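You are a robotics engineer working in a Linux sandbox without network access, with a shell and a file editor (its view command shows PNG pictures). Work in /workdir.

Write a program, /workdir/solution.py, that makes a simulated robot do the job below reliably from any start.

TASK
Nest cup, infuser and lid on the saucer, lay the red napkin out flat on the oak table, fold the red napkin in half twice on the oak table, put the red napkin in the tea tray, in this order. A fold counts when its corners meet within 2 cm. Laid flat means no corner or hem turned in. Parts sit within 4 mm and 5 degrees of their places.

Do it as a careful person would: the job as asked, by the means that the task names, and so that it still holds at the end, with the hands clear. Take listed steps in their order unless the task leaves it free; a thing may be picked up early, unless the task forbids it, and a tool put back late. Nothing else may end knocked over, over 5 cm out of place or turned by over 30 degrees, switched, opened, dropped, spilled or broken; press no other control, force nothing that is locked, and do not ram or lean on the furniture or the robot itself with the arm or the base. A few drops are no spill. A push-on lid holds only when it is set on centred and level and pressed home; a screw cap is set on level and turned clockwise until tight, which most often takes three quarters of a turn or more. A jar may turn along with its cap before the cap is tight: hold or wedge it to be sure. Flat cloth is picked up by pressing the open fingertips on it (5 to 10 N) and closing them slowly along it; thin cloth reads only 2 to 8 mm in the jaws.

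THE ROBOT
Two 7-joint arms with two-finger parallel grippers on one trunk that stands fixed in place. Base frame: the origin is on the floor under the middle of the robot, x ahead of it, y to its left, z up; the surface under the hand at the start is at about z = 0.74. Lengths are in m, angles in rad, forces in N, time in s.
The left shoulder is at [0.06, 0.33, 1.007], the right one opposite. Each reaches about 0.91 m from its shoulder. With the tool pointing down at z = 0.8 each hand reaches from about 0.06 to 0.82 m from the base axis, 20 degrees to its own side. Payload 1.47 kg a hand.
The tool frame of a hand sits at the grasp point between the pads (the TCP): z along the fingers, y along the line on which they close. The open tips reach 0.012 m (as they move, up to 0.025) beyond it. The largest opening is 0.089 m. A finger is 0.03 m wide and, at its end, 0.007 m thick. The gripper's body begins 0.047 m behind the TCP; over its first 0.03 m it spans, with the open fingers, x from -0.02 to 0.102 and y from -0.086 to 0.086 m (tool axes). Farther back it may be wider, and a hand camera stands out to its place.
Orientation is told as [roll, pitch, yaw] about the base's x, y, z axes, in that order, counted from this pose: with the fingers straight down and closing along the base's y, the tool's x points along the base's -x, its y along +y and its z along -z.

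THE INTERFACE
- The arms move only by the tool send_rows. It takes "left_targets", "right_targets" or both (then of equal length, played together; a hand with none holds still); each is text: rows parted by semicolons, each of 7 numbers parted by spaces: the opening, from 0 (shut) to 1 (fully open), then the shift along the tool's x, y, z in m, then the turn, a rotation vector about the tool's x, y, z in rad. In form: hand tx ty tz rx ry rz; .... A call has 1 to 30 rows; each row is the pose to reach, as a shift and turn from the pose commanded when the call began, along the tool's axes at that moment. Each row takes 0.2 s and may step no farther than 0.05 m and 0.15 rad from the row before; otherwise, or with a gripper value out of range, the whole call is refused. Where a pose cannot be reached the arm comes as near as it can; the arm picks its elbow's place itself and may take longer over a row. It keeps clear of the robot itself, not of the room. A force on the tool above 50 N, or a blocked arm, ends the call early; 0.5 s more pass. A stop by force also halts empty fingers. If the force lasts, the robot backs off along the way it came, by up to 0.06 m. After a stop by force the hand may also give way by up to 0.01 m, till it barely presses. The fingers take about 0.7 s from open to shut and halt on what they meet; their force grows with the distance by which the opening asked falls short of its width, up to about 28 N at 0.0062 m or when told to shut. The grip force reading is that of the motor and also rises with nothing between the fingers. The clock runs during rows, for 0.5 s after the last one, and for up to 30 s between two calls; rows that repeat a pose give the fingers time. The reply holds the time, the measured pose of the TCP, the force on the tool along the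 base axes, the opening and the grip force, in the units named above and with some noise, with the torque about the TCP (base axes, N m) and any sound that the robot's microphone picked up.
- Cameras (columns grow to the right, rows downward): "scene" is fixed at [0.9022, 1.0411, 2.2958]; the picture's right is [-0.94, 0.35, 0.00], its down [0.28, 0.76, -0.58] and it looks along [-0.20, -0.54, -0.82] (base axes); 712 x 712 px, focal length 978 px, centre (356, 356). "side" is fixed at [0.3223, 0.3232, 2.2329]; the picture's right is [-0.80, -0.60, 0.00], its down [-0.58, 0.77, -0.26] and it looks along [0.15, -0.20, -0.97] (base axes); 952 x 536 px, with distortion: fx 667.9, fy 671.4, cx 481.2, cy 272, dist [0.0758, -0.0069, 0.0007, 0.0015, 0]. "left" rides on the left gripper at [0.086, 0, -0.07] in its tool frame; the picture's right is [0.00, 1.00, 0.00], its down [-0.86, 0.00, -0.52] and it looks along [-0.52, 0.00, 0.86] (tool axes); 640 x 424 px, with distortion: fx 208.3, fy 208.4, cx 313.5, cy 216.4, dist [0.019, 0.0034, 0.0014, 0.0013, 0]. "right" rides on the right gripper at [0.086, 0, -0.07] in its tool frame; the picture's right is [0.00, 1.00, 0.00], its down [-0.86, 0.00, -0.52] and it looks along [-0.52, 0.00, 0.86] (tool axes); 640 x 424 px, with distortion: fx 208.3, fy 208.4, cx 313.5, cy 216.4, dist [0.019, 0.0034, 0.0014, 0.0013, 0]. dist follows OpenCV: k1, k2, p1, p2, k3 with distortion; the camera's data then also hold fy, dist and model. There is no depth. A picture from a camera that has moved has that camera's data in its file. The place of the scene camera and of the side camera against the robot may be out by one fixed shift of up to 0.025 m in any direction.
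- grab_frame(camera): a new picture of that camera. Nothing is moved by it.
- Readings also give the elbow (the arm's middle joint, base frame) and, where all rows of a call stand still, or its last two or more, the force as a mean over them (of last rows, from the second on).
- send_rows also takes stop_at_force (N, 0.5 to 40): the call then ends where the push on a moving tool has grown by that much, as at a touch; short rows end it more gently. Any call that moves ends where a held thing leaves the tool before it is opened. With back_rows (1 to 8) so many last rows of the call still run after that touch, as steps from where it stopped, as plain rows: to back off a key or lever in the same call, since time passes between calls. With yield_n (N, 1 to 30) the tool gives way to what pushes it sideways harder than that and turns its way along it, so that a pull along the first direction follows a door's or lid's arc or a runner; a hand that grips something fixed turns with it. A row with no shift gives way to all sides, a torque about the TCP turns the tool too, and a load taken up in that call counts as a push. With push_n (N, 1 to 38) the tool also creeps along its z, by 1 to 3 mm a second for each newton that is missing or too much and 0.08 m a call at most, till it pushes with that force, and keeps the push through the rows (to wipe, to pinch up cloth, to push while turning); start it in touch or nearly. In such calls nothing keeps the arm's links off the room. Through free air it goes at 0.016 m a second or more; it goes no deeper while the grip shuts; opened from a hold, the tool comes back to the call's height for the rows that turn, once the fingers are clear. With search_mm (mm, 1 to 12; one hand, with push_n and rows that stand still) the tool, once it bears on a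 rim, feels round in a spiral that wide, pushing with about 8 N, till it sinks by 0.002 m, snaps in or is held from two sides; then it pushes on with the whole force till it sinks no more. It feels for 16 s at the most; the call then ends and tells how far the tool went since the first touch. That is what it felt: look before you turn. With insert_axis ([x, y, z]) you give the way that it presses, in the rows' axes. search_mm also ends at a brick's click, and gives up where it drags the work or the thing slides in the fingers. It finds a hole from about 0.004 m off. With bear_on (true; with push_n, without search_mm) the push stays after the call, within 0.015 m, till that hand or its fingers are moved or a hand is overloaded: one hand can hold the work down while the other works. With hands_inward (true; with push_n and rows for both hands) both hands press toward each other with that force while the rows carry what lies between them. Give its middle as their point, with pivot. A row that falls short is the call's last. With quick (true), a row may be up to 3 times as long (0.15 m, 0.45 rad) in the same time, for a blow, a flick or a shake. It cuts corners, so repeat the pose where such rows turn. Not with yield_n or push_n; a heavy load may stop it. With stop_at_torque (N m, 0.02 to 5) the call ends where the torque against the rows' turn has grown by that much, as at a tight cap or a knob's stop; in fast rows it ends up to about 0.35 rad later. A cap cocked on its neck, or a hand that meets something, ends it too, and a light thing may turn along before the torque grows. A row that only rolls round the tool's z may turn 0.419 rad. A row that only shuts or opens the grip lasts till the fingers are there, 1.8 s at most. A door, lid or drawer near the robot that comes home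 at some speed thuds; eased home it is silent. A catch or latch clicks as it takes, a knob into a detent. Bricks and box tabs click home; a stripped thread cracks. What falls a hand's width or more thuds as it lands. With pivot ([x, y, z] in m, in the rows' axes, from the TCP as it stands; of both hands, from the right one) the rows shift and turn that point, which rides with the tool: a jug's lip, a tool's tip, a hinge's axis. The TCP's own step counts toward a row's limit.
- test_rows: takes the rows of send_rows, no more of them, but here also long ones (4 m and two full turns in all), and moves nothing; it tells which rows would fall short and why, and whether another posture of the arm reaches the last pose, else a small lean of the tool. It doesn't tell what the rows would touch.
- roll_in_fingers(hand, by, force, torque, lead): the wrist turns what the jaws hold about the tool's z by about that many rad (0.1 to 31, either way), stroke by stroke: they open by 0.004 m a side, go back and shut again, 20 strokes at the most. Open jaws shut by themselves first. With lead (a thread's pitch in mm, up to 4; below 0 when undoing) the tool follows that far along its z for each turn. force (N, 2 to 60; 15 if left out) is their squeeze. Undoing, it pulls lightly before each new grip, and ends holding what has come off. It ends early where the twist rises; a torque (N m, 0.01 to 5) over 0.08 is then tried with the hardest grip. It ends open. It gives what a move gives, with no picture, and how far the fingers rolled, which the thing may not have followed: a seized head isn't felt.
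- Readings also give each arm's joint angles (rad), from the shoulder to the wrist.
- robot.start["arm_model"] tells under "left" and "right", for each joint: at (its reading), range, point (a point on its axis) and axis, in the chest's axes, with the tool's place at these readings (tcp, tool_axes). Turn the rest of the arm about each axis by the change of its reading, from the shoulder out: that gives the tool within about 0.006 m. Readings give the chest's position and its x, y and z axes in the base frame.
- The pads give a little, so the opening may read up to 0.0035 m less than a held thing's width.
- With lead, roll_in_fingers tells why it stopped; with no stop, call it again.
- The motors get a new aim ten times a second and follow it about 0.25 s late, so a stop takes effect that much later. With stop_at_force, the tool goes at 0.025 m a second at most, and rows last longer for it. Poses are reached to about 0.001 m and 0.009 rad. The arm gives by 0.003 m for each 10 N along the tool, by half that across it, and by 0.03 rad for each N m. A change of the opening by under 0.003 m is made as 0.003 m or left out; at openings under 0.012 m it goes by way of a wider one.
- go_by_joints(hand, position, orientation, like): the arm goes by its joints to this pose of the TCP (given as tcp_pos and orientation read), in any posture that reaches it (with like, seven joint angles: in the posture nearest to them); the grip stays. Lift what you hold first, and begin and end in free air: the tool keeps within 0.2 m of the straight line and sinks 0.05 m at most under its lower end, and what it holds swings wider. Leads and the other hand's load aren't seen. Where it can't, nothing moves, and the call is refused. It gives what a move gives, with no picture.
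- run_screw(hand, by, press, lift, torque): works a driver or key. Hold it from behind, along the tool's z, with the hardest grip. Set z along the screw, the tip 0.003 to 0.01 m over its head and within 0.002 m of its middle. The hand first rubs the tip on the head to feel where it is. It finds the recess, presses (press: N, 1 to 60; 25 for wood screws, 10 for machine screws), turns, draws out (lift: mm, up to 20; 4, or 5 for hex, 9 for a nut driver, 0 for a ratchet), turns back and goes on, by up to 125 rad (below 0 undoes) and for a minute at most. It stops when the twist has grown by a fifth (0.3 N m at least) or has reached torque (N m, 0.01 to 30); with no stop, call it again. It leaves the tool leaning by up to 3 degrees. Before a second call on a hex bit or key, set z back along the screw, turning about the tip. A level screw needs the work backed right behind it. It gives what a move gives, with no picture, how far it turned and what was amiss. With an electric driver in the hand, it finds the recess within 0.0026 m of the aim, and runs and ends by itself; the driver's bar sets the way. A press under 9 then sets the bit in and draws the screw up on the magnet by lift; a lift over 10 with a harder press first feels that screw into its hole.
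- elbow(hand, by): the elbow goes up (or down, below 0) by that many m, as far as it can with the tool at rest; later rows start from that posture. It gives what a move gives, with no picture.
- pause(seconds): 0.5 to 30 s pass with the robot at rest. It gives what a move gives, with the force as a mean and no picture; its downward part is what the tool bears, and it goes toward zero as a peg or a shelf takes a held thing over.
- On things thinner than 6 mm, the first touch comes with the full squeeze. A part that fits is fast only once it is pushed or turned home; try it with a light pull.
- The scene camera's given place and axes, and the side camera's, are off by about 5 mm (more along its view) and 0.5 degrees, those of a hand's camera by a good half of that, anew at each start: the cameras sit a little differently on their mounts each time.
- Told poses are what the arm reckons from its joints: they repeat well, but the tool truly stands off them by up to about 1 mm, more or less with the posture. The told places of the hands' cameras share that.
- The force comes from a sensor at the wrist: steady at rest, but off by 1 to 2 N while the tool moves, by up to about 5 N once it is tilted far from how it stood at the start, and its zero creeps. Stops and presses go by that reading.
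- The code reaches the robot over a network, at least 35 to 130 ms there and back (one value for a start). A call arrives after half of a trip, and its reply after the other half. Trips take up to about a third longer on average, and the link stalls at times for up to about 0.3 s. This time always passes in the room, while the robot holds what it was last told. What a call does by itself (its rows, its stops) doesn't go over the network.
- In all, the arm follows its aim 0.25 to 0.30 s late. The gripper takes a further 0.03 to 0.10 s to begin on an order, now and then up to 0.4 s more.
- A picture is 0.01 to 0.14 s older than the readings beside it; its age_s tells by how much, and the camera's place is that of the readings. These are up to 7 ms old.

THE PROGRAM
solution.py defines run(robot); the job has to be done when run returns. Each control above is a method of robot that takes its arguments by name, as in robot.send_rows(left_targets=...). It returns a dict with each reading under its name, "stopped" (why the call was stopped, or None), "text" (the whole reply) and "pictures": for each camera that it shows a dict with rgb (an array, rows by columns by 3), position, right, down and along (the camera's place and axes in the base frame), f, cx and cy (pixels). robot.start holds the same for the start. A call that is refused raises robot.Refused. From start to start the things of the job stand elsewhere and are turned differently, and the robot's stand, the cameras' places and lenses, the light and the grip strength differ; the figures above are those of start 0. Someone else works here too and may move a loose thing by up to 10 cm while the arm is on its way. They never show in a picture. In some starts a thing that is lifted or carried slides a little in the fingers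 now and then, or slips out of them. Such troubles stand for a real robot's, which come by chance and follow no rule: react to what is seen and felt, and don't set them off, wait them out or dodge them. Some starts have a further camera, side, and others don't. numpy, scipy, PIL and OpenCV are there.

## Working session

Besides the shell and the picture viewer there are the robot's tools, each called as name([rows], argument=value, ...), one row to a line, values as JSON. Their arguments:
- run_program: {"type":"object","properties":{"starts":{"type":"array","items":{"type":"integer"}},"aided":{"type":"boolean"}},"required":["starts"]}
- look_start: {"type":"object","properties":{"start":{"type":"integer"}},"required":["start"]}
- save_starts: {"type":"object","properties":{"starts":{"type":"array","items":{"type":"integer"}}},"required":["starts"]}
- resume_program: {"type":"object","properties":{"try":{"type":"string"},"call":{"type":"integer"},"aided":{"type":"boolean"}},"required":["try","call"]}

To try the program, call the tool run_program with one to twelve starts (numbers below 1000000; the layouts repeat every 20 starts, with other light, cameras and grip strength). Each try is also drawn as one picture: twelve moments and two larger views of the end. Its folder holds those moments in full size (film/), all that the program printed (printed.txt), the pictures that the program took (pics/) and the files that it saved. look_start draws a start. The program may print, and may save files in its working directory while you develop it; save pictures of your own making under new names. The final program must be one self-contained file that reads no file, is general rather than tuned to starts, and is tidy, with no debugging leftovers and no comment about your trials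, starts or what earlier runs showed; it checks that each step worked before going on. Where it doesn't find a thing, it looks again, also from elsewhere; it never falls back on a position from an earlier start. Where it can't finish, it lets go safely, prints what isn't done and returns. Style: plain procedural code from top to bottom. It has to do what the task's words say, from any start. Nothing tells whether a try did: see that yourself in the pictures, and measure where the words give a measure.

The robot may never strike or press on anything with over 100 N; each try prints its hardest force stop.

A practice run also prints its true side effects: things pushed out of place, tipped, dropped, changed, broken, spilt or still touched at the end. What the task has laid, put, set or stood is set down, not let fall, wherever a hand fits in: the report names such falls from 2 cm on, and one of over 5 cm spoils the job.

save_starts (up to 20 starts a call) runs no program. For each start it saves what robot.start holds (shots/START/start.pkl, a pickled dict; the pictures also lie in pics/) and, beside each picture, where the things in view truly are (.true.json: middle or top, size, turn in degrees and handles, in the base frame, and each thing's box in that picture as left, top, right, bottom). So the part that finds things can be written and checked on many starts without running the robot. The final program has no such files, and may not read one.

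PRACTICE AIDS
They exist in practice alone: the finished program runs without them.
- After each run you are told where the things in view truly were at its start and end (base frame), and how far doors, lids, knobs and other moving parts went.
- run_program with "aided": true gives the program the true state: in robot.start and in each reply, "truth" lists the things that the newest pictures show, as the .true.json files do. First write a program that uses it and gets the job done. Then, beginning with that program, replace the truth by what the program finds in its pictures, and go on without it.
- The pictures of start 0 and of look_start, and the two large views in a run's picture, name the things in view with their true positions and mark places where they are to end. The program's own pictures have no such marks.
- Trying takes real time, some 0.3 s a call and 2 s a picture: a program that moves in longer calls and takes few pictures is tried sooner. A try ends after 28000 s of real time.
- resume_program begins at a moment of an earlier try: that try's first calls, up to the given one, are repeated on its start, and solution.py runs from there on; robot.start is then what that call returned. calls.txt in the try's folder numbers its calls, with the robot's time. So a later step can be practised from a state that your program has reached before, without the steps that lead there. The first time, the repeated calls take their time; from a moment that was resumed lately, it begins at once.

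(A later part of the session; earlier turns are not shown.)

View /workdir/view/m.png

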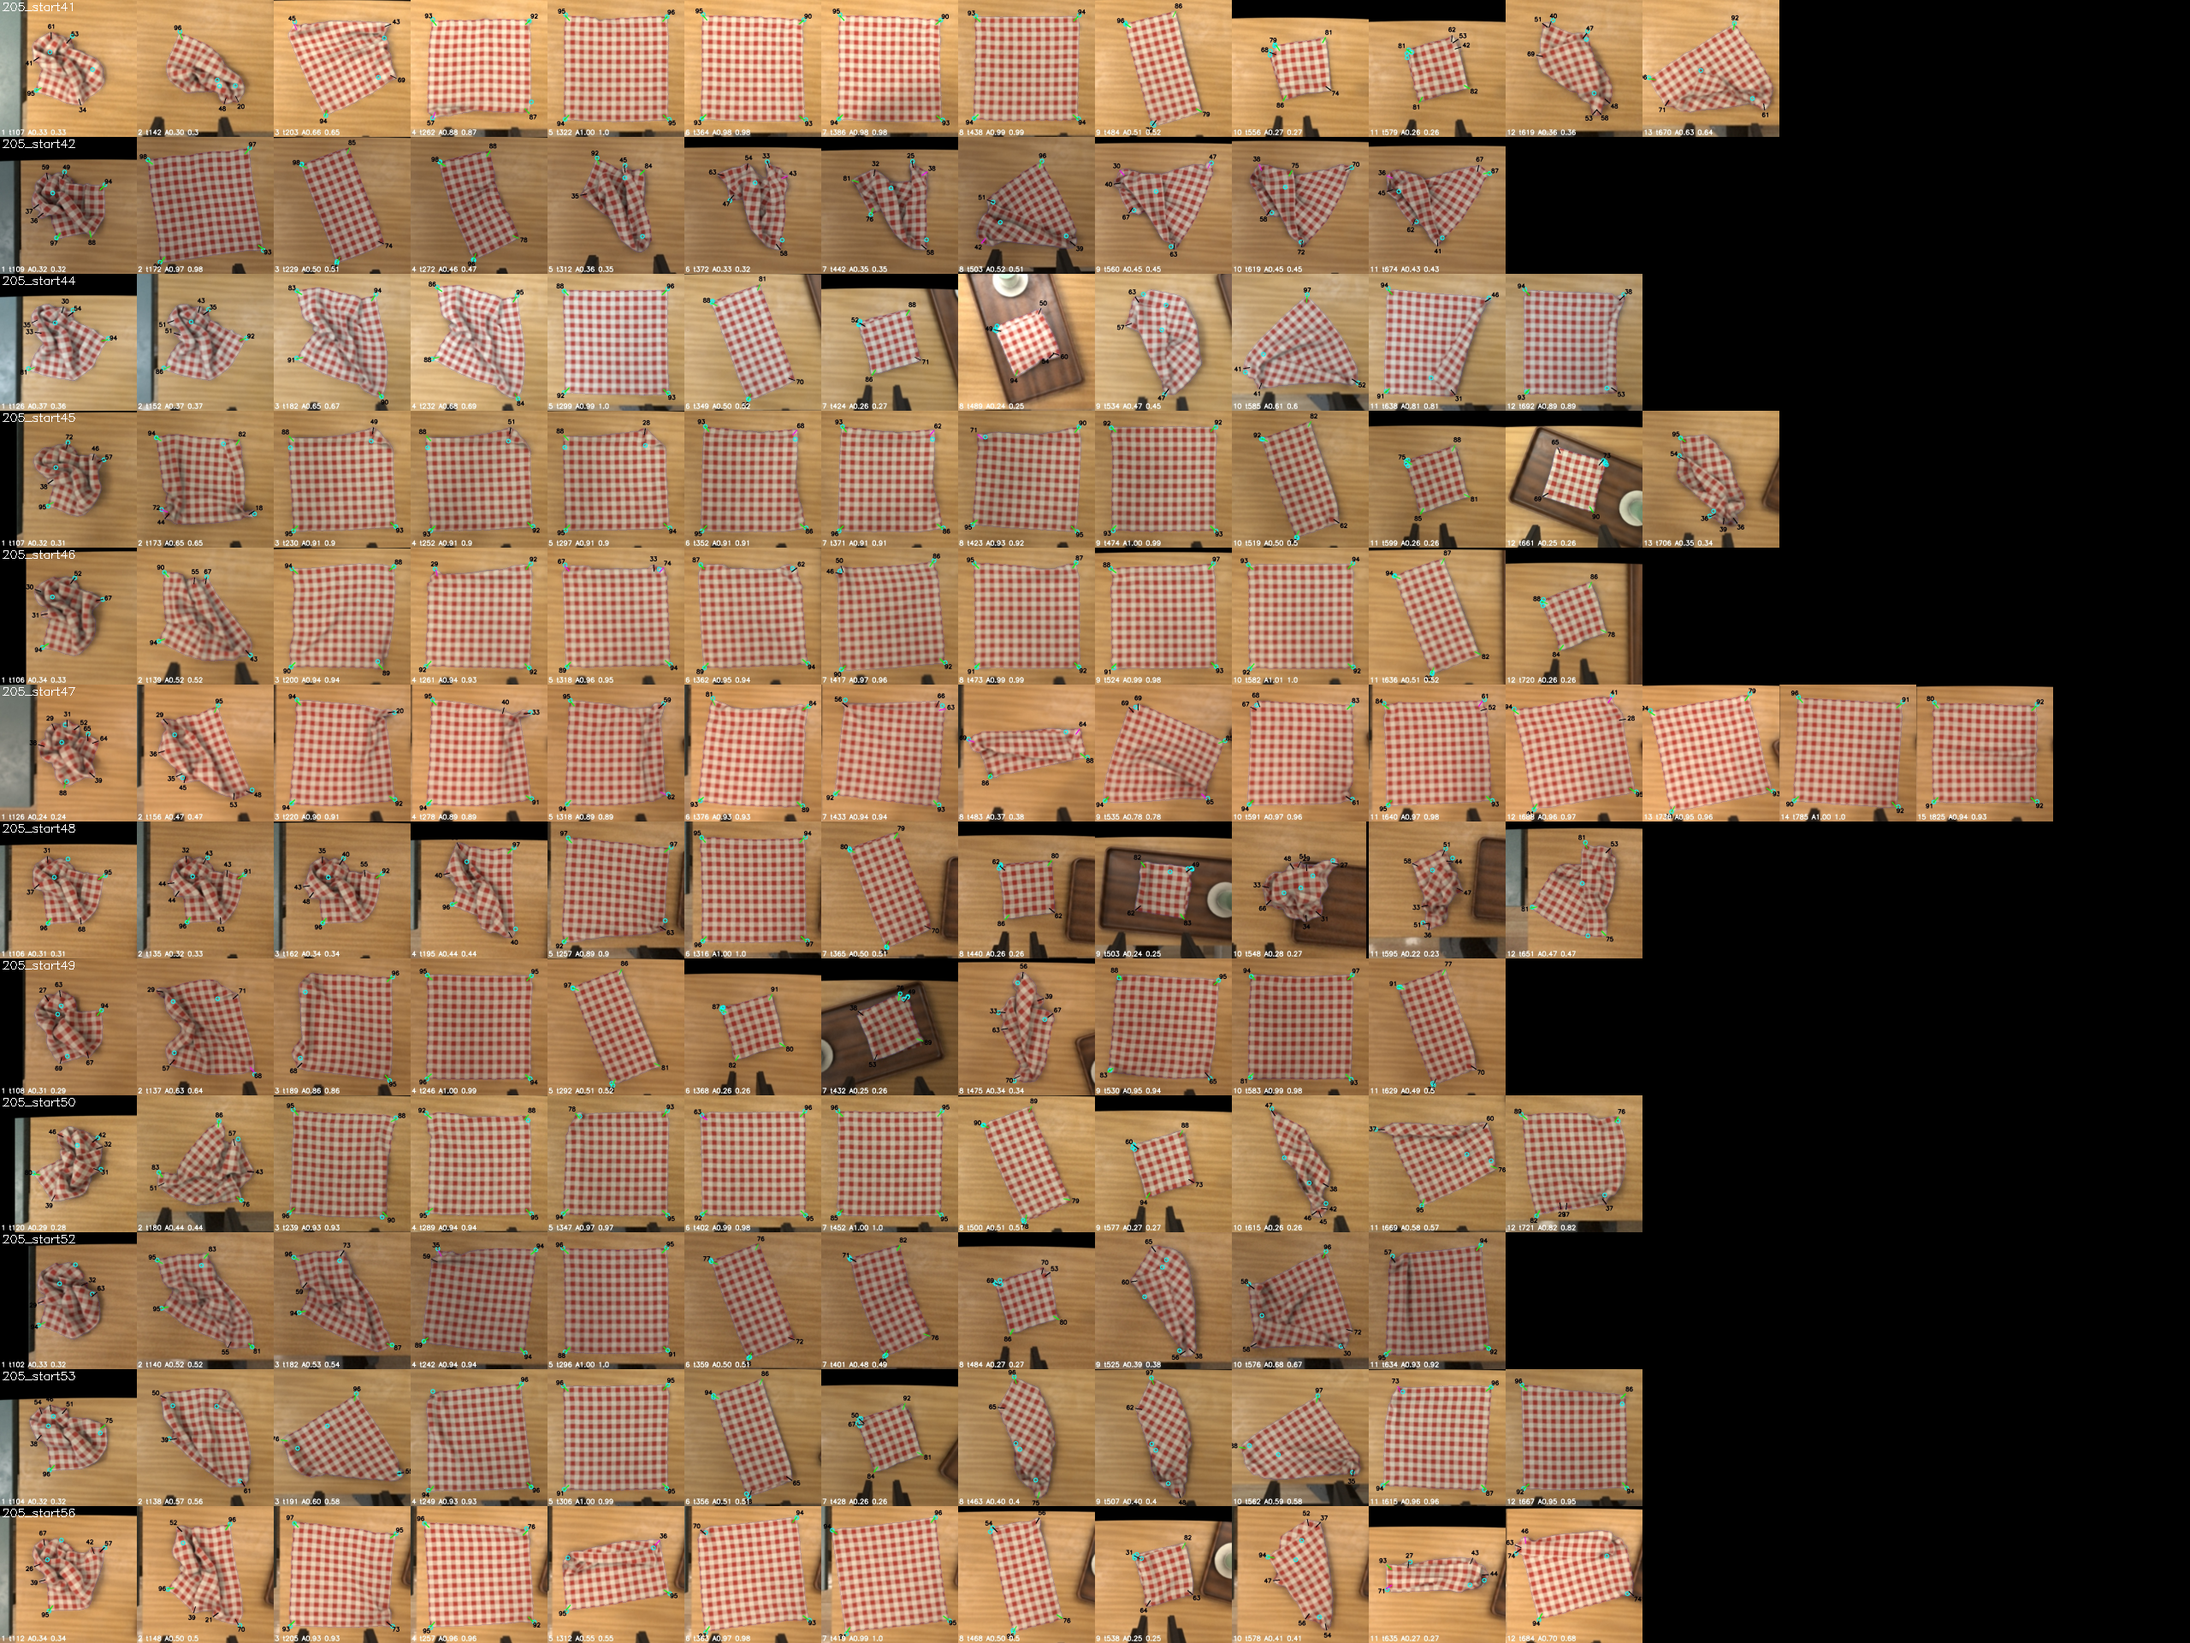

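```bash
cd /workdir; wc -l src/*.py; cat src/00_head.py src/10_move.py
```

```text
   26 src/00_head.py
  111 src/10_move.py
   24 src/20_cam.py
   43 src/25_survey.py
   82 src/30_see_tea.py
  184 src/35_see_cloth.py
   67 src/50_survey.py
  170 src/55_tea.py
  288 src/60_cloth.py
  174 src/65_flatten.py
  187 src/70_fold.py
   71 src/75_stow.py
   68 src/90_run.py
  100 src/dbg.py
 1595 total
"""Nests a tea set on its saucer, then spreads a napkin, folds it twice and lays it in the tray."""
import numpy as np
import cv2
from scipy.optimize import least_squares
from scipy.spatial.transform import Rotation

HANDS = ('left', 'right')
OUTWARD = {'left': 1, 'right': -1}
SHOULDER = {'left': np.array([0.06, 0.33]), 'right': np.array([0.06, -0.33])}
DOWN = np.diag([-1.0, 1.0, -1.0])
UP = np.array([0.0, 0.0, 1.0])
WIDEST = 0.089
TIP = 0.0254
TABLE = 0.74
TRAY_FLOOR = TABLE + 0.006
TRAY_SIZE = np.array([0.46, 0.26])
SIDE = 0.333

# The robot, its last reply, the openings last asked for, and what has been measured so far.
S = {}


class Failed(Exception):
    """A step cannot be finished."""


# ---------------------------------------------------------------- moving

def wrap(angle):
    return (angle + np.pi) % (2 * np.pi) - np.pi


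def unit(angle):
    return np.array([np.cos(angle), np.sin(angle)])


def heading(v):
    return np.arctan2(v[1], v[0])


def at(xy, z):
    return np.array([xy[0], xy[1], z])


def tool(yaw=np.pi, lean=(0.0, 0.0)):
    """Tool axes: fingers down, turned by yaw, then leaning toward the level vector lean by its length."""
    return Rotation.from_rotvec([lean[1], -lean[0], 0]).as_matrix() @ Rotation.from_rotvec(yaw * UP).as_matrix() @ DOWN


def tip_reach(opening):
    """How far the fingertips stand out beyond the TCP."""
    return float(np.interp(opening, [0.3, 0.5, 0.7, 1.0], [TIP, 0.0236, 0.0207, 0.012]))


def pos(hand):
    return np.array(S['reply'][hand + '_tcp_pos'], float)


def axes(hand):
    return Rotation.from_euler('xyz', S['reply'][hand + '_orientation']).as_matrix() @ DOWN


def gap(hand):
    return S['reply'][hand + '_finger_gap']


def rows_text(hand, rows):
    p0, R0 = pos(hand), axes(hand)
    lines = ([g, *(R0.T @ (p - p0)), *Rotation.from_matrix(R0.T @ R).as_rotvec()] for p, R, g in rows)
    return '; '.join(' '.join('%.5f' % v for v in line) for line in lines)


def play(paths, **options):
    """Plays rows (place, axes, opening) of one hand or both. True if they ran to their end."""
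    n = max(len(rows) for rows in paths.values())
    paths = {hand: rows + rows[-1:] * (n - len(rows)) for hand, rows in paths.items()}
    for i in range(0, n, 30):
        targets = {hand + '_targets': rows_text(hand, rows[i:i + 30]) for hand, rows in paths.items()}
        reply = S['reply'] = S['robot'].send_rows(**targets, **options)
        for hand, rows in paths.items():
            S['opening'][hand] = rows[i:i + 30][-1][2]
        if reply['stopped'] or any('out of reach' in key for key in reply):
            log('   stop:', (reply['stopped'] or str([(k, v) for k, v in reply.items() if 'out of reach' in k]))[:170], {h: pos(h) for h in paths})  # dbg
            return False
    return True


def travel(ways, step=0.04, hold=0, opening=None, **options):
    """Takes the hands through their poses (place, axes) along straight lines, in step with each other."""
    rows = {hand: [(pos(hand), axes(hand), S['opening'][hand] if opening is None else opening)] for hand in ways}
    for poses in zip(*ways.values()):
        legs = {}
        for hand, (p1, R1) in zip(ways, poses):
            p0, R0, g = rows[hand][-1]
            legs[hand] = (p0, R0, g, p1 - p0, Rotation.from_matrix(R0.T @ R1).as_rotvec())
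        n = int(max(max(np.linalg.norm(d) / step, np.linalg.norm(w) / 0.13) for *_, d, w in legs.values())) + 1
        for hand, (p0, R0, g, d, w) in legs.items():
            rows[hand] += [(p0 + d * k / n, R0 @ Rotation.from_rotvec(w * k / n).as_matrix(), g) for k in range(1, n + 1)]
    return play({hand: r[1:] + r[-1:] * hold for hand, r in rows.items()}, **options)


def move(hand, *places, R=None, **options):
    return travel({hand: [(p, axes(hand) if R is None else R) for p in places]}, **options)


def grip(hands, *openings):
    return play({hand: [(pos(hand), axes(hand), g) for g in openings] for hand in hands})


def touch_down(hand, depth, force=3):
    """Lowers the hand by depth at the most. True if it met something."""
    move(hand, pos(hand) - depth * UP, step=0.004, stop_at_force=force)
    return bool(S['reply']['stopped'])


def jump(hand, p, R):
    """Goes to a pose through free air, ending with the elbow up. True if the arm got there."""
    side = 1 if hand == 'right' else -1
    swing = side * heading((p - 0.25 * R[:, 2])[:2] - SHOULDER[hand])
    yaw = heading([R[1, 1] - R[0, 0], -R[0, 1] - R[1, 0]])
    like = [swing, 0.3, 0, 1.7, 0, 1.2, wrap(swing + np.pi - side * yaw)]
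    try:
        S['reply'] = S['robot'].go_by_joints(hand=hand, position=[float(v) for v in p], like=[float(v) for v in like],
                                             orientation=Rotation.from_matrix(R @ DOWN).as_euler('xyz').tolist())
    except S['robot'].Refused as e:
        log('   jump refused', hand, p, yaw, str(e)[:80])  # dbg
        return False
    return np.linalg.norm(pos(hand) - p) < 0.01


def look(hand):
    """A picture of the hand's camera, with its place corrected."""
    pic = dict(S['robot'].grab_frame(camera=hand)['pictures'][hand])
    pic['position'] = pic['position'] + axes(hand) @ S['shift'][hand]
    save(hand, pic)  # dbg
    return pic
```

```bash
cd /workdir; cat src/60_cloth.py src/70_fold.py
```

```text
# ---------------------------------------------------------------- handling cloth

# Balls (x, y, z in tool axes, radius) that cover a hand and its wrist.
HAND_BALLS = np.array([[0, 0, 0, 0.03], [0, 0.05, -0.07, 0.04], [0, -0.05, -0.07, 0.04], [0.075, 0, -0.075, 0.04],
                       [0, 0, -0.13, 0.06], [0, 0, -0.2, 0.06], [0, 0, -0.27, 0.08]])
HOVER = np.array([0.035, 0.0, 0.08])
PINCH = 0.4
SKIM = 0.033


def in_reach(hand, p, R, margin=0.0):
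    """Whether the arm is long enough for a pose."""
    arm = p - 0.247 * R[:, 2] - at(SHOULDER[hand], 1.007)
    axial = arm @ R[:, 2]
    return np.hypot(np.sqrt(arm @ arm - axial ** 2) - 0.076, axial) < 0.635 - margin


def wrist_turn(hand, xy, yaw):
    """How far a hand with this yaw is turned from the middle of its wrist's range."""
    return wrap(yaw - np.pi - heading(xy[:2] - SHOULDER[hand]))


def balls(p, R):
    return np.c_[p + HAND_BALLS[:, :3] @ R.T, HAND_BALLS[:, 3]]


def room(a, b):
    return (np.linalg.norm(a[:, None, :3] - b[:, :3], axis=-1) - a[:, None, 3] - b[:, 3]).min()


def tea_room(p, R):
    return room(balls(p, R), np.array([[*S['stack'], z, r] for z, r in ((0.76, 0.045), (0.80, 0.035), (0.83, 0.035))]))


def tips_at(hand, tip, yaw, tilt=0.0):
    """The pose with the low edge of the shut fingertips at a place, leaning outward if the reach needs it."""
    out = unit(heading(tip[:2] - SHOULDER[hand]))
    for lean in np.arange(0, 1.3, 0.02):
        R = tool(yaw, unit(yaw) * tilt + out * lean)
        p = tip - R @ [0.014 * np.sign(tilt), 0, TIP]
        if in_reach(hand, p, R, 0.008):
            break
    return p + 0.01 * np.sin(lean) * UP, R


def fingertips(hand):
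    return pos(hand) + axes(hand) @ [0.014 * np.sign(S['tilt'][hand]), 0, TIP]


def yaw_of(hand):
    R = axes(hand)
    return heading([R[1, 1] - R[0, 0], -R[0, 1] - R[1, 0]])


def lead(ways, step=0.025, **options):
    """Takes the shut fingertips through places (x, y, z, yaw). True if the hands got there with what they hold."""
    poses = {}
    for hand, way in ways.items():
        way = np.array([[*fingertips(hand), yaw_of(hand)], *way])
        way[:, 3] = [wrist_turn(hand, w, w[3]) for w in way]
        fine = np.concatenate([np.linspace(a, b, 3)[1:] for a, b in zip(way, way[1:])])
        poses[hand] = [tips_at(hand, w[:3], w[3] + np.pi + heading(w[:2] - SHOULDER[hand]), S['tilt'][hand]) for w in fine]
    return travel(poses, step=step, **options)


def stands(hand, xy, yaw, tilt):
    """Whether a hand can put its fingertips on the table there. Its pose, or None."""
    R = tool(yaw, unit(yaw) * tilt)
    p = at(xy, ground(xy)) - R @ [0.014 * np.sign(tilt), 0, TIP]
    if abs(wrist_turn(hand, xy, yaw)) < 2.5 and in_reach(hand, p + 0.02 * UP, R, 0.004):
        wrist = p - R @ (HOVER + 0.247 * UP)
        if min(tea_room(p, R) - 0.01, tea_room(p - R @ HOVER, R), abs(tray_room(xy) + 0.006) - 0.045, np.hypot(*wrist[:2]) - 0.2) > 0:
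            return p, R


def pinches(hand, xy, ridge, cost=0.0, goal=None, turn=0.0):
    """The ways in which a hand can pinch up a ridge at xy, and, if given, set it down turned at goal."""
    ways = []
    for yaw in heading(ridge) + np.array([0, np.pi]):
        for tilt in (0, -0.2, -0.35, 0.2, -0.5, 0.35, -0.65):
            pose = stands(hand, xy, yaw, tilt)
            if pose:
                twist = abs(wrist_turn(hand, xy, yaw))
                misfit = goal is not None and not (stands(hand, goal, yaw + turn, tilt) and abs(wrist_turn(hand, xy, yaw) + turn) < 3.1)
                ways.append({'cost': cost + 0.5 * abs(tilt) + 0.08 * twist + 0.6 * misfit, 'pose': pose, 'xy': xy, 'yaw': yaw, 'tilt': tilt})
    return ways


def keep_apart(left, right):
    """Whether the hands, and the arms as seen from above, keep clear of each other at two poses."""
    arms = [np.linspace(SHOULDER[hand], (p - 0.247 * R[:, 2])[:2], 12) for hand, (p, R) in zip(HANDS, (left, right))]
    return (np.linalg.norm(arms[0][:, None] - arms[1], axis=-1).min() > 0.13
            and all(room(*(balls(p - R @ back, R) for p, R in (left, right))) > 0.02 for back in (HOVER, 0 * HOVER)))


def pinch_pair(left, right):
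    """The best two of the hands' pinches that keep clear of each other, or None."""
    pairs = sorted(((a, b) for a in left for b in right), key=lambda pair: pair[0]['cost'] + pair[1]['cost'])
    return next(({'left': a, 'right': b} for a, b in pairs if keep_apart(a['pose'], b['pose'])), None)


def holds(hand):
    return gap(hand) > 0.001


def hover(hand, grasp, back=HOVER):
    """Brings the hand over a pinch, with the place in its camera's view."""
    p, R = grasp['pose']
    p = p - R @ back
    if pos(hand)[2] > 0.9:
        go(hand, *tips_at(hand, at(p, 0.91), grasp['yaw'], grasp['tilt']))
    S['tilt'][hand] = grasp['tilt']
    return move(hand, p, R=R, opening=PINCH)


def roll_torque(hand):
    return axes(hand)[:, 0] @ S['reply'][hand + '_ft_torque']


def press(poses, opening):
    """Presses the open fingertips evenly on the cloth."""
    rise = (tip_reach(opening) - TIP + 0.003) * UP
    travel({hand: [(p + rise + 0.03 * UP, R), (p + rise, R)] for hand, (p, R) in poses.items()}, step=0.02, opening=opening)
    S['unloaded'] = {hand: roll_torque(hand) for hand in poses}
    play({hand: [(pos(hand), axes(hand), opening)] * 5 for hand in poses}, push_n=7)
    balance(list(poses))


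def balance(hands):
    """Rolls the pressing hands till both fingers of each bear the same."""
    for _ in range(3):
        uneven = {hand: roll_torque(hand) - S['unloaded'][hand] for hand in hands}
        log('   uneven', np.round(list(uneven.values()), 2))  # dbg
        if max(map(abs, uneven.values())) < 0.045:
            return
        give = 0.025 + 0.00005 / (S['opening'][hands[0]] * WIDEST / 2 + 0.0035) ** 2
        play({hand: [(pos(hand), axes(hand) @ Rotation.from_rotvec([give * torque, 0, 0]).as_matrix(), S['opening'][hand])] * 3
              for hand, torque in uneven.items()}, push_n=7)


def pinch(hands, drift=np.zeros(2)):
    """Draws the pressed fingertips slowly together along the cloth, the hands moving by drift meanwhile. True if every hand holds cloth."""
    start = max(S['opening'][hand] for hand in hands)
    openings = [*np.linspace(start, 0.1, round((start - 0.1) / 0.06) + 1), 0, 0]
    play({hand: [(pos(hand) + at(drift, 0) * (1 - max(g, 0.1) / start), axes(hand), g) for g in openings] for hand in hands}, push_n=7)
    travel({hand: [(pos(hand) + 0.012 * UP, axes(hand))] for hand in hands}, step=0.006)
    log('   pinched', [gap(h) for h in hands])  # dbg
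    return all(holds(hand) for hand in hands)


def lift_off(hands):
    """Takes the open hands up from the cloth."""
    lead({hand: [(*fingertips(hand)[:2], z, yaw_of(hand)) for z in (fingertips(hand)[2] + 0.02, max(fingertips(hand)[2] + 0.03, 0.9))]
          for hand in hands}, step=0.04)


def unpinch(hands):
    """Opens the hands on the table under a light push, so that the fingers draw their ridges out flat again."""
    lead({hand: [(*fingertips(hand)[:2], ground(fingertips(hand)) + 0.003, yaw_of(hand))] for hand in hands}, step=0.01)
    rows = {}
    for hand in hands:
        held = S['held'].pop(hand, {})
        width = held.get('opening', PINCH) + 0.08
        openings = np.r_[[0] * 4, np.linspace(0.08, width, round(width / 0.06))]
        spreads = np.clip(openings / width - 0.3, 0, 1) * 0.004 * (len(hands) == 2)
        flap, end = (held.get(key, 0) * at(unit(heading(axes(hand)[:, k])), 0) for key, k in (('flap', 1), ('end', 0)))
        rows[hand] = [(pos(hand) + flap * g * WIDEST / 2 + end * s, axes(hand), g) for g, s in zip(openings, spreads)]
        if 'kind' in held:
            S['released'].append(((fingertips(hand) + flap * 0.05)[:2], held['kind']))
    snap(hands, 'down')  # dbg
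    play(rows, push_n=6)
    snap(hands, 'open')  # dbg
    lift_off(hands)


def put_down():
    """Lays whatever the hands hold on the table, drawn out, and lets go."""
    for hand in HANDS:
        if S['opening'][hand] < 0.05 and not holds(hand):
            S['held'].pop(hand, None)
            grip([hand], PINCH)
            lift_off([hand])
            park(hand)
    hands = [hand for hand in HANDS if S['opening'][hand] < 0.05]
    if len(hands) == 1 and fingertips(hands[0])[2] > 0.85:
        lay_in_line(hands[0])
    elif hands and min(fingertips(hand)[2] for hand in hands) > 0.79:
        ahead = at([max(0.0, 0.5 - min(fingertips(hand)[0] for hand in hands)), 0], 0)
        lead({hand: [(*(fingertips(hand) + ahead), yaw_of(hand))] for hand in hands})
    if hands:
        unpinch(hands)


def skim(hand, goal, yaw):
    """Lowers the hand straight down and draws the cloth along the table for the last bit, which keeps its hem out."""
    lead({hand: [(*fingertips(hand)[:2], TABLE + 0.006, yaw), (*goal, TABLE + 0.005, yaw)]}, step=0.008)


def lay_in_line(hand):
    """Lets the napkin hang from one hand and lays it out at full length, toward the robot's right."""
    far, near = np.array([0.70, S['lane'] + 0.07 * OUTWARD[hand]]), np.array([0.35, S['lane'] - 0.1])
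    start = fingertips(hand)[:2]
    yaw = np.pi + heading(near - SHOULDER[hand]) + np.clip(wrist_turn(hand, start, yaw_of(hand)), -1.5, 1.5)
    rise = [(*start, 1.0, yaw_of(hand))]
    if tray_room(start) < 0:
        start = start + 0.06 * unit(heading(start - S['stack']))
        rise = [(*start, z, yaw_of(hand)) for z in (0.95, 1.35)] + [(0.45, S['tray side'] + 0.12, 1.35, yaw)]
    lead({hand: rise + [(*far, 1.17, yaw)]}, step=0.04, hold=2)
    if lead({hand: [(*(near + SKIM * unit(heading(far - near))), TABLE + 0.04, yaw)]}, step=0.03):
        skim(hand, near, yaw)
    S['napkin'] = (far + near) / 2


def napkin_hand():
    """The hand that works the napkin alone: the left one on the table, the right one over the tray."""
    return 'left' if tray_room(S['napkin']) > 0 else 'right'


def look_down(xy, height, reach):
    """Maps the cloth round a place from a height above it."""
    hand = napkin_hand()
    if pos(hand)[2] < 0.95 and height > 0.2:
        move(hand, at(pos(hand), 1.0))
    park(HANDS[hand == 'left'])
    lean = np.clip(1.5 * (xy[0] - 0.3), 0, 0.22)
    R = tool(np.pi, (lean, 0))
    p = at(xy + [(0.22 - lean) * height, 0], TABLE + height) - R @ [0.086, 0, -0.07]
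    while tea_room(p, R) < 0.025:
        p[2] += 0.01
    while not in_reach(hand, p, R):
        p[:2] -= 0.01 * unit(heading(p[:2] - SHOULDER[hand]))
    go(hand, p, R)
    return map_cloth(look(hand), xy, reach)


def look_at_napkin():
    """Maps the whole napkin and finds its tips."""
    height = 0.32 if S['folds'] == 2 else 0.44
    for attempt in range(9):
        view = look_down(S['napkin'], height, 0.36)
        if view is None:
            S['napkin'] = np.array([(0.45, 0.68)[attempt % 2], (S['edge'] - 0.2, 0.0, -0.25, -0.45)[attempt // 2 % 4]])
            height = 0.44
            continue
        S['napkin'] = (view['outline'].min(0) + view['outline'].max(0)) / 2
        if view['whole'] or attempt > 2:
            view['tips'] = find_tips(view)
            for xy, kind in S['released']:
                tip = min(view['tips'], key=lambda t: np.linalg.norm(t['at'] - xy), default=None)
                if tip and np.linalg.norm(tip['at'] - xy) < 0.04 and tip['match'] < TRUE_CORNER:
                    tip.update(kind=kind, known=True)
            show(view)  # dbg
            return view
        height = 0.50
    raise Failed('the napkin is not found')


def pinch_tips(tips, grasps):
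    """Pinches tips of the napkin, after a close look that they are still there."""
    aims = {}
    S['tried'] += [tip['at'] for tip in tips.values()]
    if 'right' in tips and tips['right']['at'][1] > pos('left')[1] - 0.145:
        park('left')
    for hand, tip in sorted(tips.items(), reverse=True):
        if not hover(hand, grasps[hand]):
            return False
        view = map_cloth(look(hand), tip['at'], 0.12)
        near = [t for t in find_tips(view) if np.linalg.norm(t['at'] - tip['at']) < 0.025] if view else []
        seen = max(near, key=lambda t: t['match'] - 10 * np.linalg.norm(t['at'] - tip['at']), default=tip)
        log('   close look', hand, len(near), (seen['at'] - tip['at']) * 1000, '%.2f %.2f' % (tip['match'], seen['match']))  # dbg
        if not near and (view is None or tip['match'] > TRUE_CORNER or sample(view, 'mask', grasps[hand]['xy'][None])[0] < 0.5):
            return False
        p, R = grasps[hand]['pose']
        aims[hand] = (p + at(seen['at'] - tip['at'], 0), R)
        if len(aims) < len(tips):
            move(hand, aims[hand][0] + 0.035 * UP)
    S['held'] = {hand: dict(grasps[hand], kind=tip['kind']) if is_corner(tip) else grasps[hand] for hand, tip in tips.items()}
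    S['released'] = []
    press(aims, PINCH)
    if not pinch(list(aims)):
        return False
    S['tried'] = []
    return True


def is_corner(tip):
    return tip['match'] > TRUE_CORNER or 'known' in tip



# ---------------------------------------------------------------- folding the napkin and putting it away

WIDE_PINCH = 0.85
# The right hand's x and y, the turn (degrees) and the height on the way that lays the doubled napkin lengthwise.
CURVE = [(0.19, 0, 0, 0.93), (0.19, 0, 0, 0.85), (0.27, 0, 5, 0.83), (0.33, 0.02, 25, 0.81), (0.35, 0.035, 50, 0.79),
         (0.352, 0.035, 75, 0.776), (0.352, 0.03, 75, 0.746), (0.36, 0, 75, 0.745)]
SLANT = 0.3
# The least and the most width of the top layer after each fold.
TOP_LAYER = {1: (0.145, 0.170), 2: (0.152, 0.173)}
# The way still to go, the height and the roll of the hands as they lay the hanging halves down, and as they slip off the fold.
ROLLED = [(0.03, 0.17, 0.3), (0.185, 0.15, 0.65), (0.16, 0.125, 0.65), (0.125, 0.105, 0.65), (0.085, 0.085, 0.65), (0.05, 0.05, 0.65),
          (0.02, 0.014, 0.65), (0, 0.014, 0.65)]
ROLLED_OFF = [(-0.045, 0.014, 0.5), (-0.05, 0.06, 0.3), (0.02, 0.17, 0.0)]


def aim_pinches(view, grasps, opening):
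    """The poses for pinches of the mapped napkin, after a close look that it is still there. None if it is not."""
    aims = {}
    for hand, grasp in grasps.items():
        close = map_cloth(look(hand), grasp['xy'], 0.2) if hover(hand, grasp, HOVER * UP) else None
        shift, alike = shift_between(view, close, grasp['xy']) if close else (None, 0.0)
        if alike < 0.85 - 0.2 * S['doubts']:
            S['doubts'] = min(S['doubts'] + 1, 2)
            return None
        aims[hand] = (grasp['pose'][0] + at(shift, 0), grasp['pose'][1])
    S['held'] = {hand: dict(grasp, opening=opening) for hand, grasp in grasps.items()}
    S['released'], S['doubts'] = [], 0
    return aims


def first_fold(view, corners):
    """Lifts the flat napkin by the middles of two hems, so that its halves hang together, and lays it down double."""
    mark_top()  # dbg
    ends = {'left': corners[[2, 3]].mean(0), 'right': corners[[0, 1]].mean(0)}
    across = unit(heading(ends['left'] - ends['right']))
    grasps = pinch_pair(*([way for way in pinches(hand, ends[hand] - OUTWARD[hand] * 0.015 * across, across) if np.sin(way['yaw']) < 0]
                          for hand in HANDS))
    side = min(max(S['tray side'] + 0.07, 0.07), S['edge'] - 0.335)
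    places = lambda steps: {hand: [(*(np.array([x, side + y]) + span * unit(np.radians(90 - turn))), z, np.radians(-90 - turn))
                                   for x, y, turn, z in steps] for hand, span in zip(HANDS, (0.302, 0))}
    aims = grasps and aim_pinches(view, grasps, PINCH)
    if aims:
        press(aims, PINCH)
    if aims and pinch(HANDS):
        S['one layer'] = np.mean([gap(hand) for hand in HANDS])
        for hand in HANDS:
            S['held'][hand]['flap'] = 1
        if (lead({hand: [(*fingertips(hand)[:2], 0.92, grasp['yaw'])] for hand, grasp in grasps.items()})
                and lead(places(CURVE[:1]), hold=2) and lead(places(CURVE[1:-2]))):
            lead(places(CURVE[-2:]), step=0.008)
        S['napkin'], S['folds'], S['fold side'] = np.array([0.48, side + 0.09]), 1, unit(np.radians(-CURVE[-1][2]))
    put_down()


def midline(view):
    """The middles of the strip's long edges, half way between its ends."""
    middle, along, _ = oblong(view)
    along = along * np.sign(along[0])
    across = along[::-1] * [-1, 1]
    a, s = np.array([along, across]) @ (view['outline'] - middle).T
    ends = lambda side: np.mean([np.median(a[(end * a > 0.13) & (abs(s - side * 0.05) < 0.022)]) for end in (-1, 1)])
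    edge = lambda side: np.median(s[(abs(a) < 0.03) & (side * s > 0)])
    return {hand: middle + ends(side) * along + edge(side) * across for hand, side in OUTWARD.items()}


def pinch_midline(view, tries):
    """Takes both layers of the strip at the middles of its crease and its hems. True if the hands hold them.

    The right hand lifts the crease into a tent, on which the left one closes without dragging one layer over the other."""
    edges = midline(view)
    across = unit(heading(edges['left'] - edges['right']))
    S['frame'] = (edges['left'] + edges['right']) / 2, across[::-1] * [1, -1], across; note('start')  # dbg
    spots = {'left': edges['left'] - 0.011 * across, 'right': edges['right'] + 0.018 * across}
    grasps = pinch_pair(*([way for way in pinches(hand, spots[hand], across) if OUTWARD[hand] * unit(way['yaw']) @ across < 0 < way['tilt']]
                          for hand in HANDS))
    opening = S.get('crease', PINCH) + 0.1 * min(tries, 2)
    log('RES opening', opening, S['one layer'])  # dbg
    aims = grasps and aim_pinches(view, grasps, opening)
    if not aims:
        return False
    press({'right': aims['right']}, opening)
    if not pinch(['right']) or (gap('right') < S['one layer'] + 0.0002 and tries < 2):
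        return False
    S['tilt']['right'] += 0.3
    lead({'right': [(*fingertips('right')[:2], TABLE + 0.05, yaw_of('right'))]}, step=0.008)
    S['tilt']['right'] -= 0.3
    note('raised')  # dbg
    p, R = aims['left']
    low = lambda opening: p + (tip_reach(opening) - TIP + 0.006) * UP
    move('left', p + 0.05 * UP, low(WIDE_PINCH), R=R, opening=WIDE_PINCH, step=0.012)
    look('left')  # dbg
    play({'left': [(low(g), R, g) for g in (0.7, 0.55, 0.4, 0.25, 0.1, 0, 0)]})
    note('pinch'); look('left'); look('right')  # dbg
    lead({hand: [(*fingertips(hand)[:2], TABLE + z, yaw_of(hand))] for hand, z in zip(HANDS, (0.02, 0.053))}, step=0.01)
    p, R = pos('right'), axes('right')
    play({'right': [(p, R, 0.35), (p - 0.016 * UP, R, 0.35)] + [(p - 0.033 * UP, R, g) for g in (0.35, 0.35, 0.1, 0, 0)]})
    note('deeper'); look('right')  # dbg
    return all(holds(hand) for hand in HANDS)


def rolled_poses(end, slant, span, steps):
    """The hands' poses in a stroke toward the robot that ends with the right fingertips at end."""
    poses = {hand: [] for hand in HANDS}
    for hand, aside in zip(HANDS, (span, 0)):
        yaw = slant - OUTWARD[hand] * np.pi / 2
        for behind, z, roll in steps:
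            R = tool(yaw, 0.05 * unit(yaw) + roll * unit(slant))
            poses[hand].append((at(end + behind * unit(slant) + aside * unit(slant + np.pi / 2), TABLE + z) - R @ [0.014, 0, TIP], R))
    return poses


def plan_rolled_lay(span):
    """The end and the slant of the stroke that keep best clear of the tray, the tea things and the arms' limits."""
    def merit(plan):
        end, slant = plan
        poses = rolled_poses(end, slant, span, ROLLED + ROLLED_OFF)['right']
        tray = min(tray_room(end + behind * unit(slant)) for behind in np.arange(-0.06, 0.2, 0.03))
        fits = all(in_reach('right', p, R, 0.003) and tea_room(p, R) > 0 for p, R in poses)
        return fits + 10 * min(tray, 0.055) - 0.5 * np.linalg.norm(end - [0.5, 0.05]) - 0.1 * abs(slant - SLANT)

    return max(((np.array([x, y]), slant) for x in (0.46, 0.48, 0.5, 0.52) for y in np.arange(0.05, 0.25, 0.01) for slant in (0.15, 0.3, 0.45)), key=merit)


def lay_rolled():
    """Lets the halves hang, and lays them down with the hands rolled, so that the layers bend little and keep their lengths."""
    span = np.linalg.norm(fingertips('left') - fingertips('right')) + 0.001
    end, slant = plan_rolled_lay(span)
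    log('   rolled', end, slant, span)  # dbg
    if (lead({hand: [(*fingertips(hand)[:2], TABLE + 0.16, yaw_of(hand))] for hand in HANDS}, step=0.02)
            and travel(rolled_poses(end, slant, span, ROLLED[:2]), step=0.025, hold=3)):
        S['frame'] = end, -unit(slant), unit(slant + np.pi / 2); note('hang'); look('left')  # dbg
        if travel(rolled_poses(end, slant, span, ROLLED[2:]), step=0.012):
            note('down'); look('left')  # dbg
            grip(HANDS, 0.25)
            travel(rolled_poses(end, slant, span, ROLLED_OFF[:-1]), step=0.008)
            travel(rolled_poses(end, slant, span, ROLLED_OFF[-1:]))
            S['held'] = {}
    S['folds'], S['fold side'] = 2, -unit(slant)
    S['napkin'] = end + 0.05 * unit(slant) + 0.07 * unit(slant + np.pi / 2)


def second_fold(view, tries):
    """Lifts the strip by its midline, so that its halves hang together, and lays them down."""
    if pinch_midline(view, tries):
        lay_rolled()
    put_down()
    note('end')  # dbg


def fold_side(view):
    """The way from the folded napkin's middle to its last fold."""
    along = oblong(view)[1]
    return max((unit(heading(along) + k * np.pi / 2) for k in range(4)), key=lambda way: way @ S['fold side'])


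def loose_corners(view):
    """The ways from the folded napkin's middle to where its corners should meet."""
    return [unit(heading(fold_side(view)) + turn) for turn in (-0.75 * np.pi, 0.75 * np.pi)[:3 - S['folds']]]


def corners_meet(view, outward, limit):
    """Looks closely whether the corners that show lie together, and whether the top layer leaves as much for those under it."""
    close = look_down(outermost(view, outward) - 0.02 * outward, 0.17, 0.12)
    if close is None:
        return False
    corner, _, alike = top_corner(close, outward)
    seen = np.array([corner] + [outermost(close, unit(heading(outward) + turn)) for turn in (-0.5, 0, 0.5)])
    spread = np.linalg.norm(seen[:, None] - seen, axis=-1).max()
    inside = (view['outline'] - corner) @ unit(heading(-outward) + np.array([-0.25, 0.25]) * np.pi)
    widths = [np.median([0, *inside[(abs(inside[:, 1 - k] - 0.04) < 0.02) & (inside[:, k] > 0.1), k]]) for k in (0, 1)]
    log('RES corner', 'spread %.1f alike %.2f' % (spread * 1000, alike), np.round(np.array(widths) * 1000, 1), 'true', true_pairs())  # dbg
    show_close(close, seen)  # dbg
    least, most = TOP_LAYER[S['folds']]
    return spread < limit and alike > 0.88 and all(least < width < most for width in sorted(widths)[:S['folds']])


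def is_folded(view, limit):
    """Whether the napkin lies as its folds should leave it, with its corners within limit of each other."""
    size = oblong(view)[2]
    log('RES folded?', S['folds'], size, 'fill %.3f' % (view['area'] / size.prod()), 'true', true_pairs())  # dbg
    if np.abs(size - [SIDE / S['folds'] + 0.008, SIDE / 2 + 0.008]).max() > 0.015 or view['area'] < 0.9 * size.prod():
        return False
    neat = all(corners_meet(view, outward, limit) for outward in loose_corners(view))
    move(napkin_hand(), at(pos(napkin_hand()), 0.97))
    return neat
```

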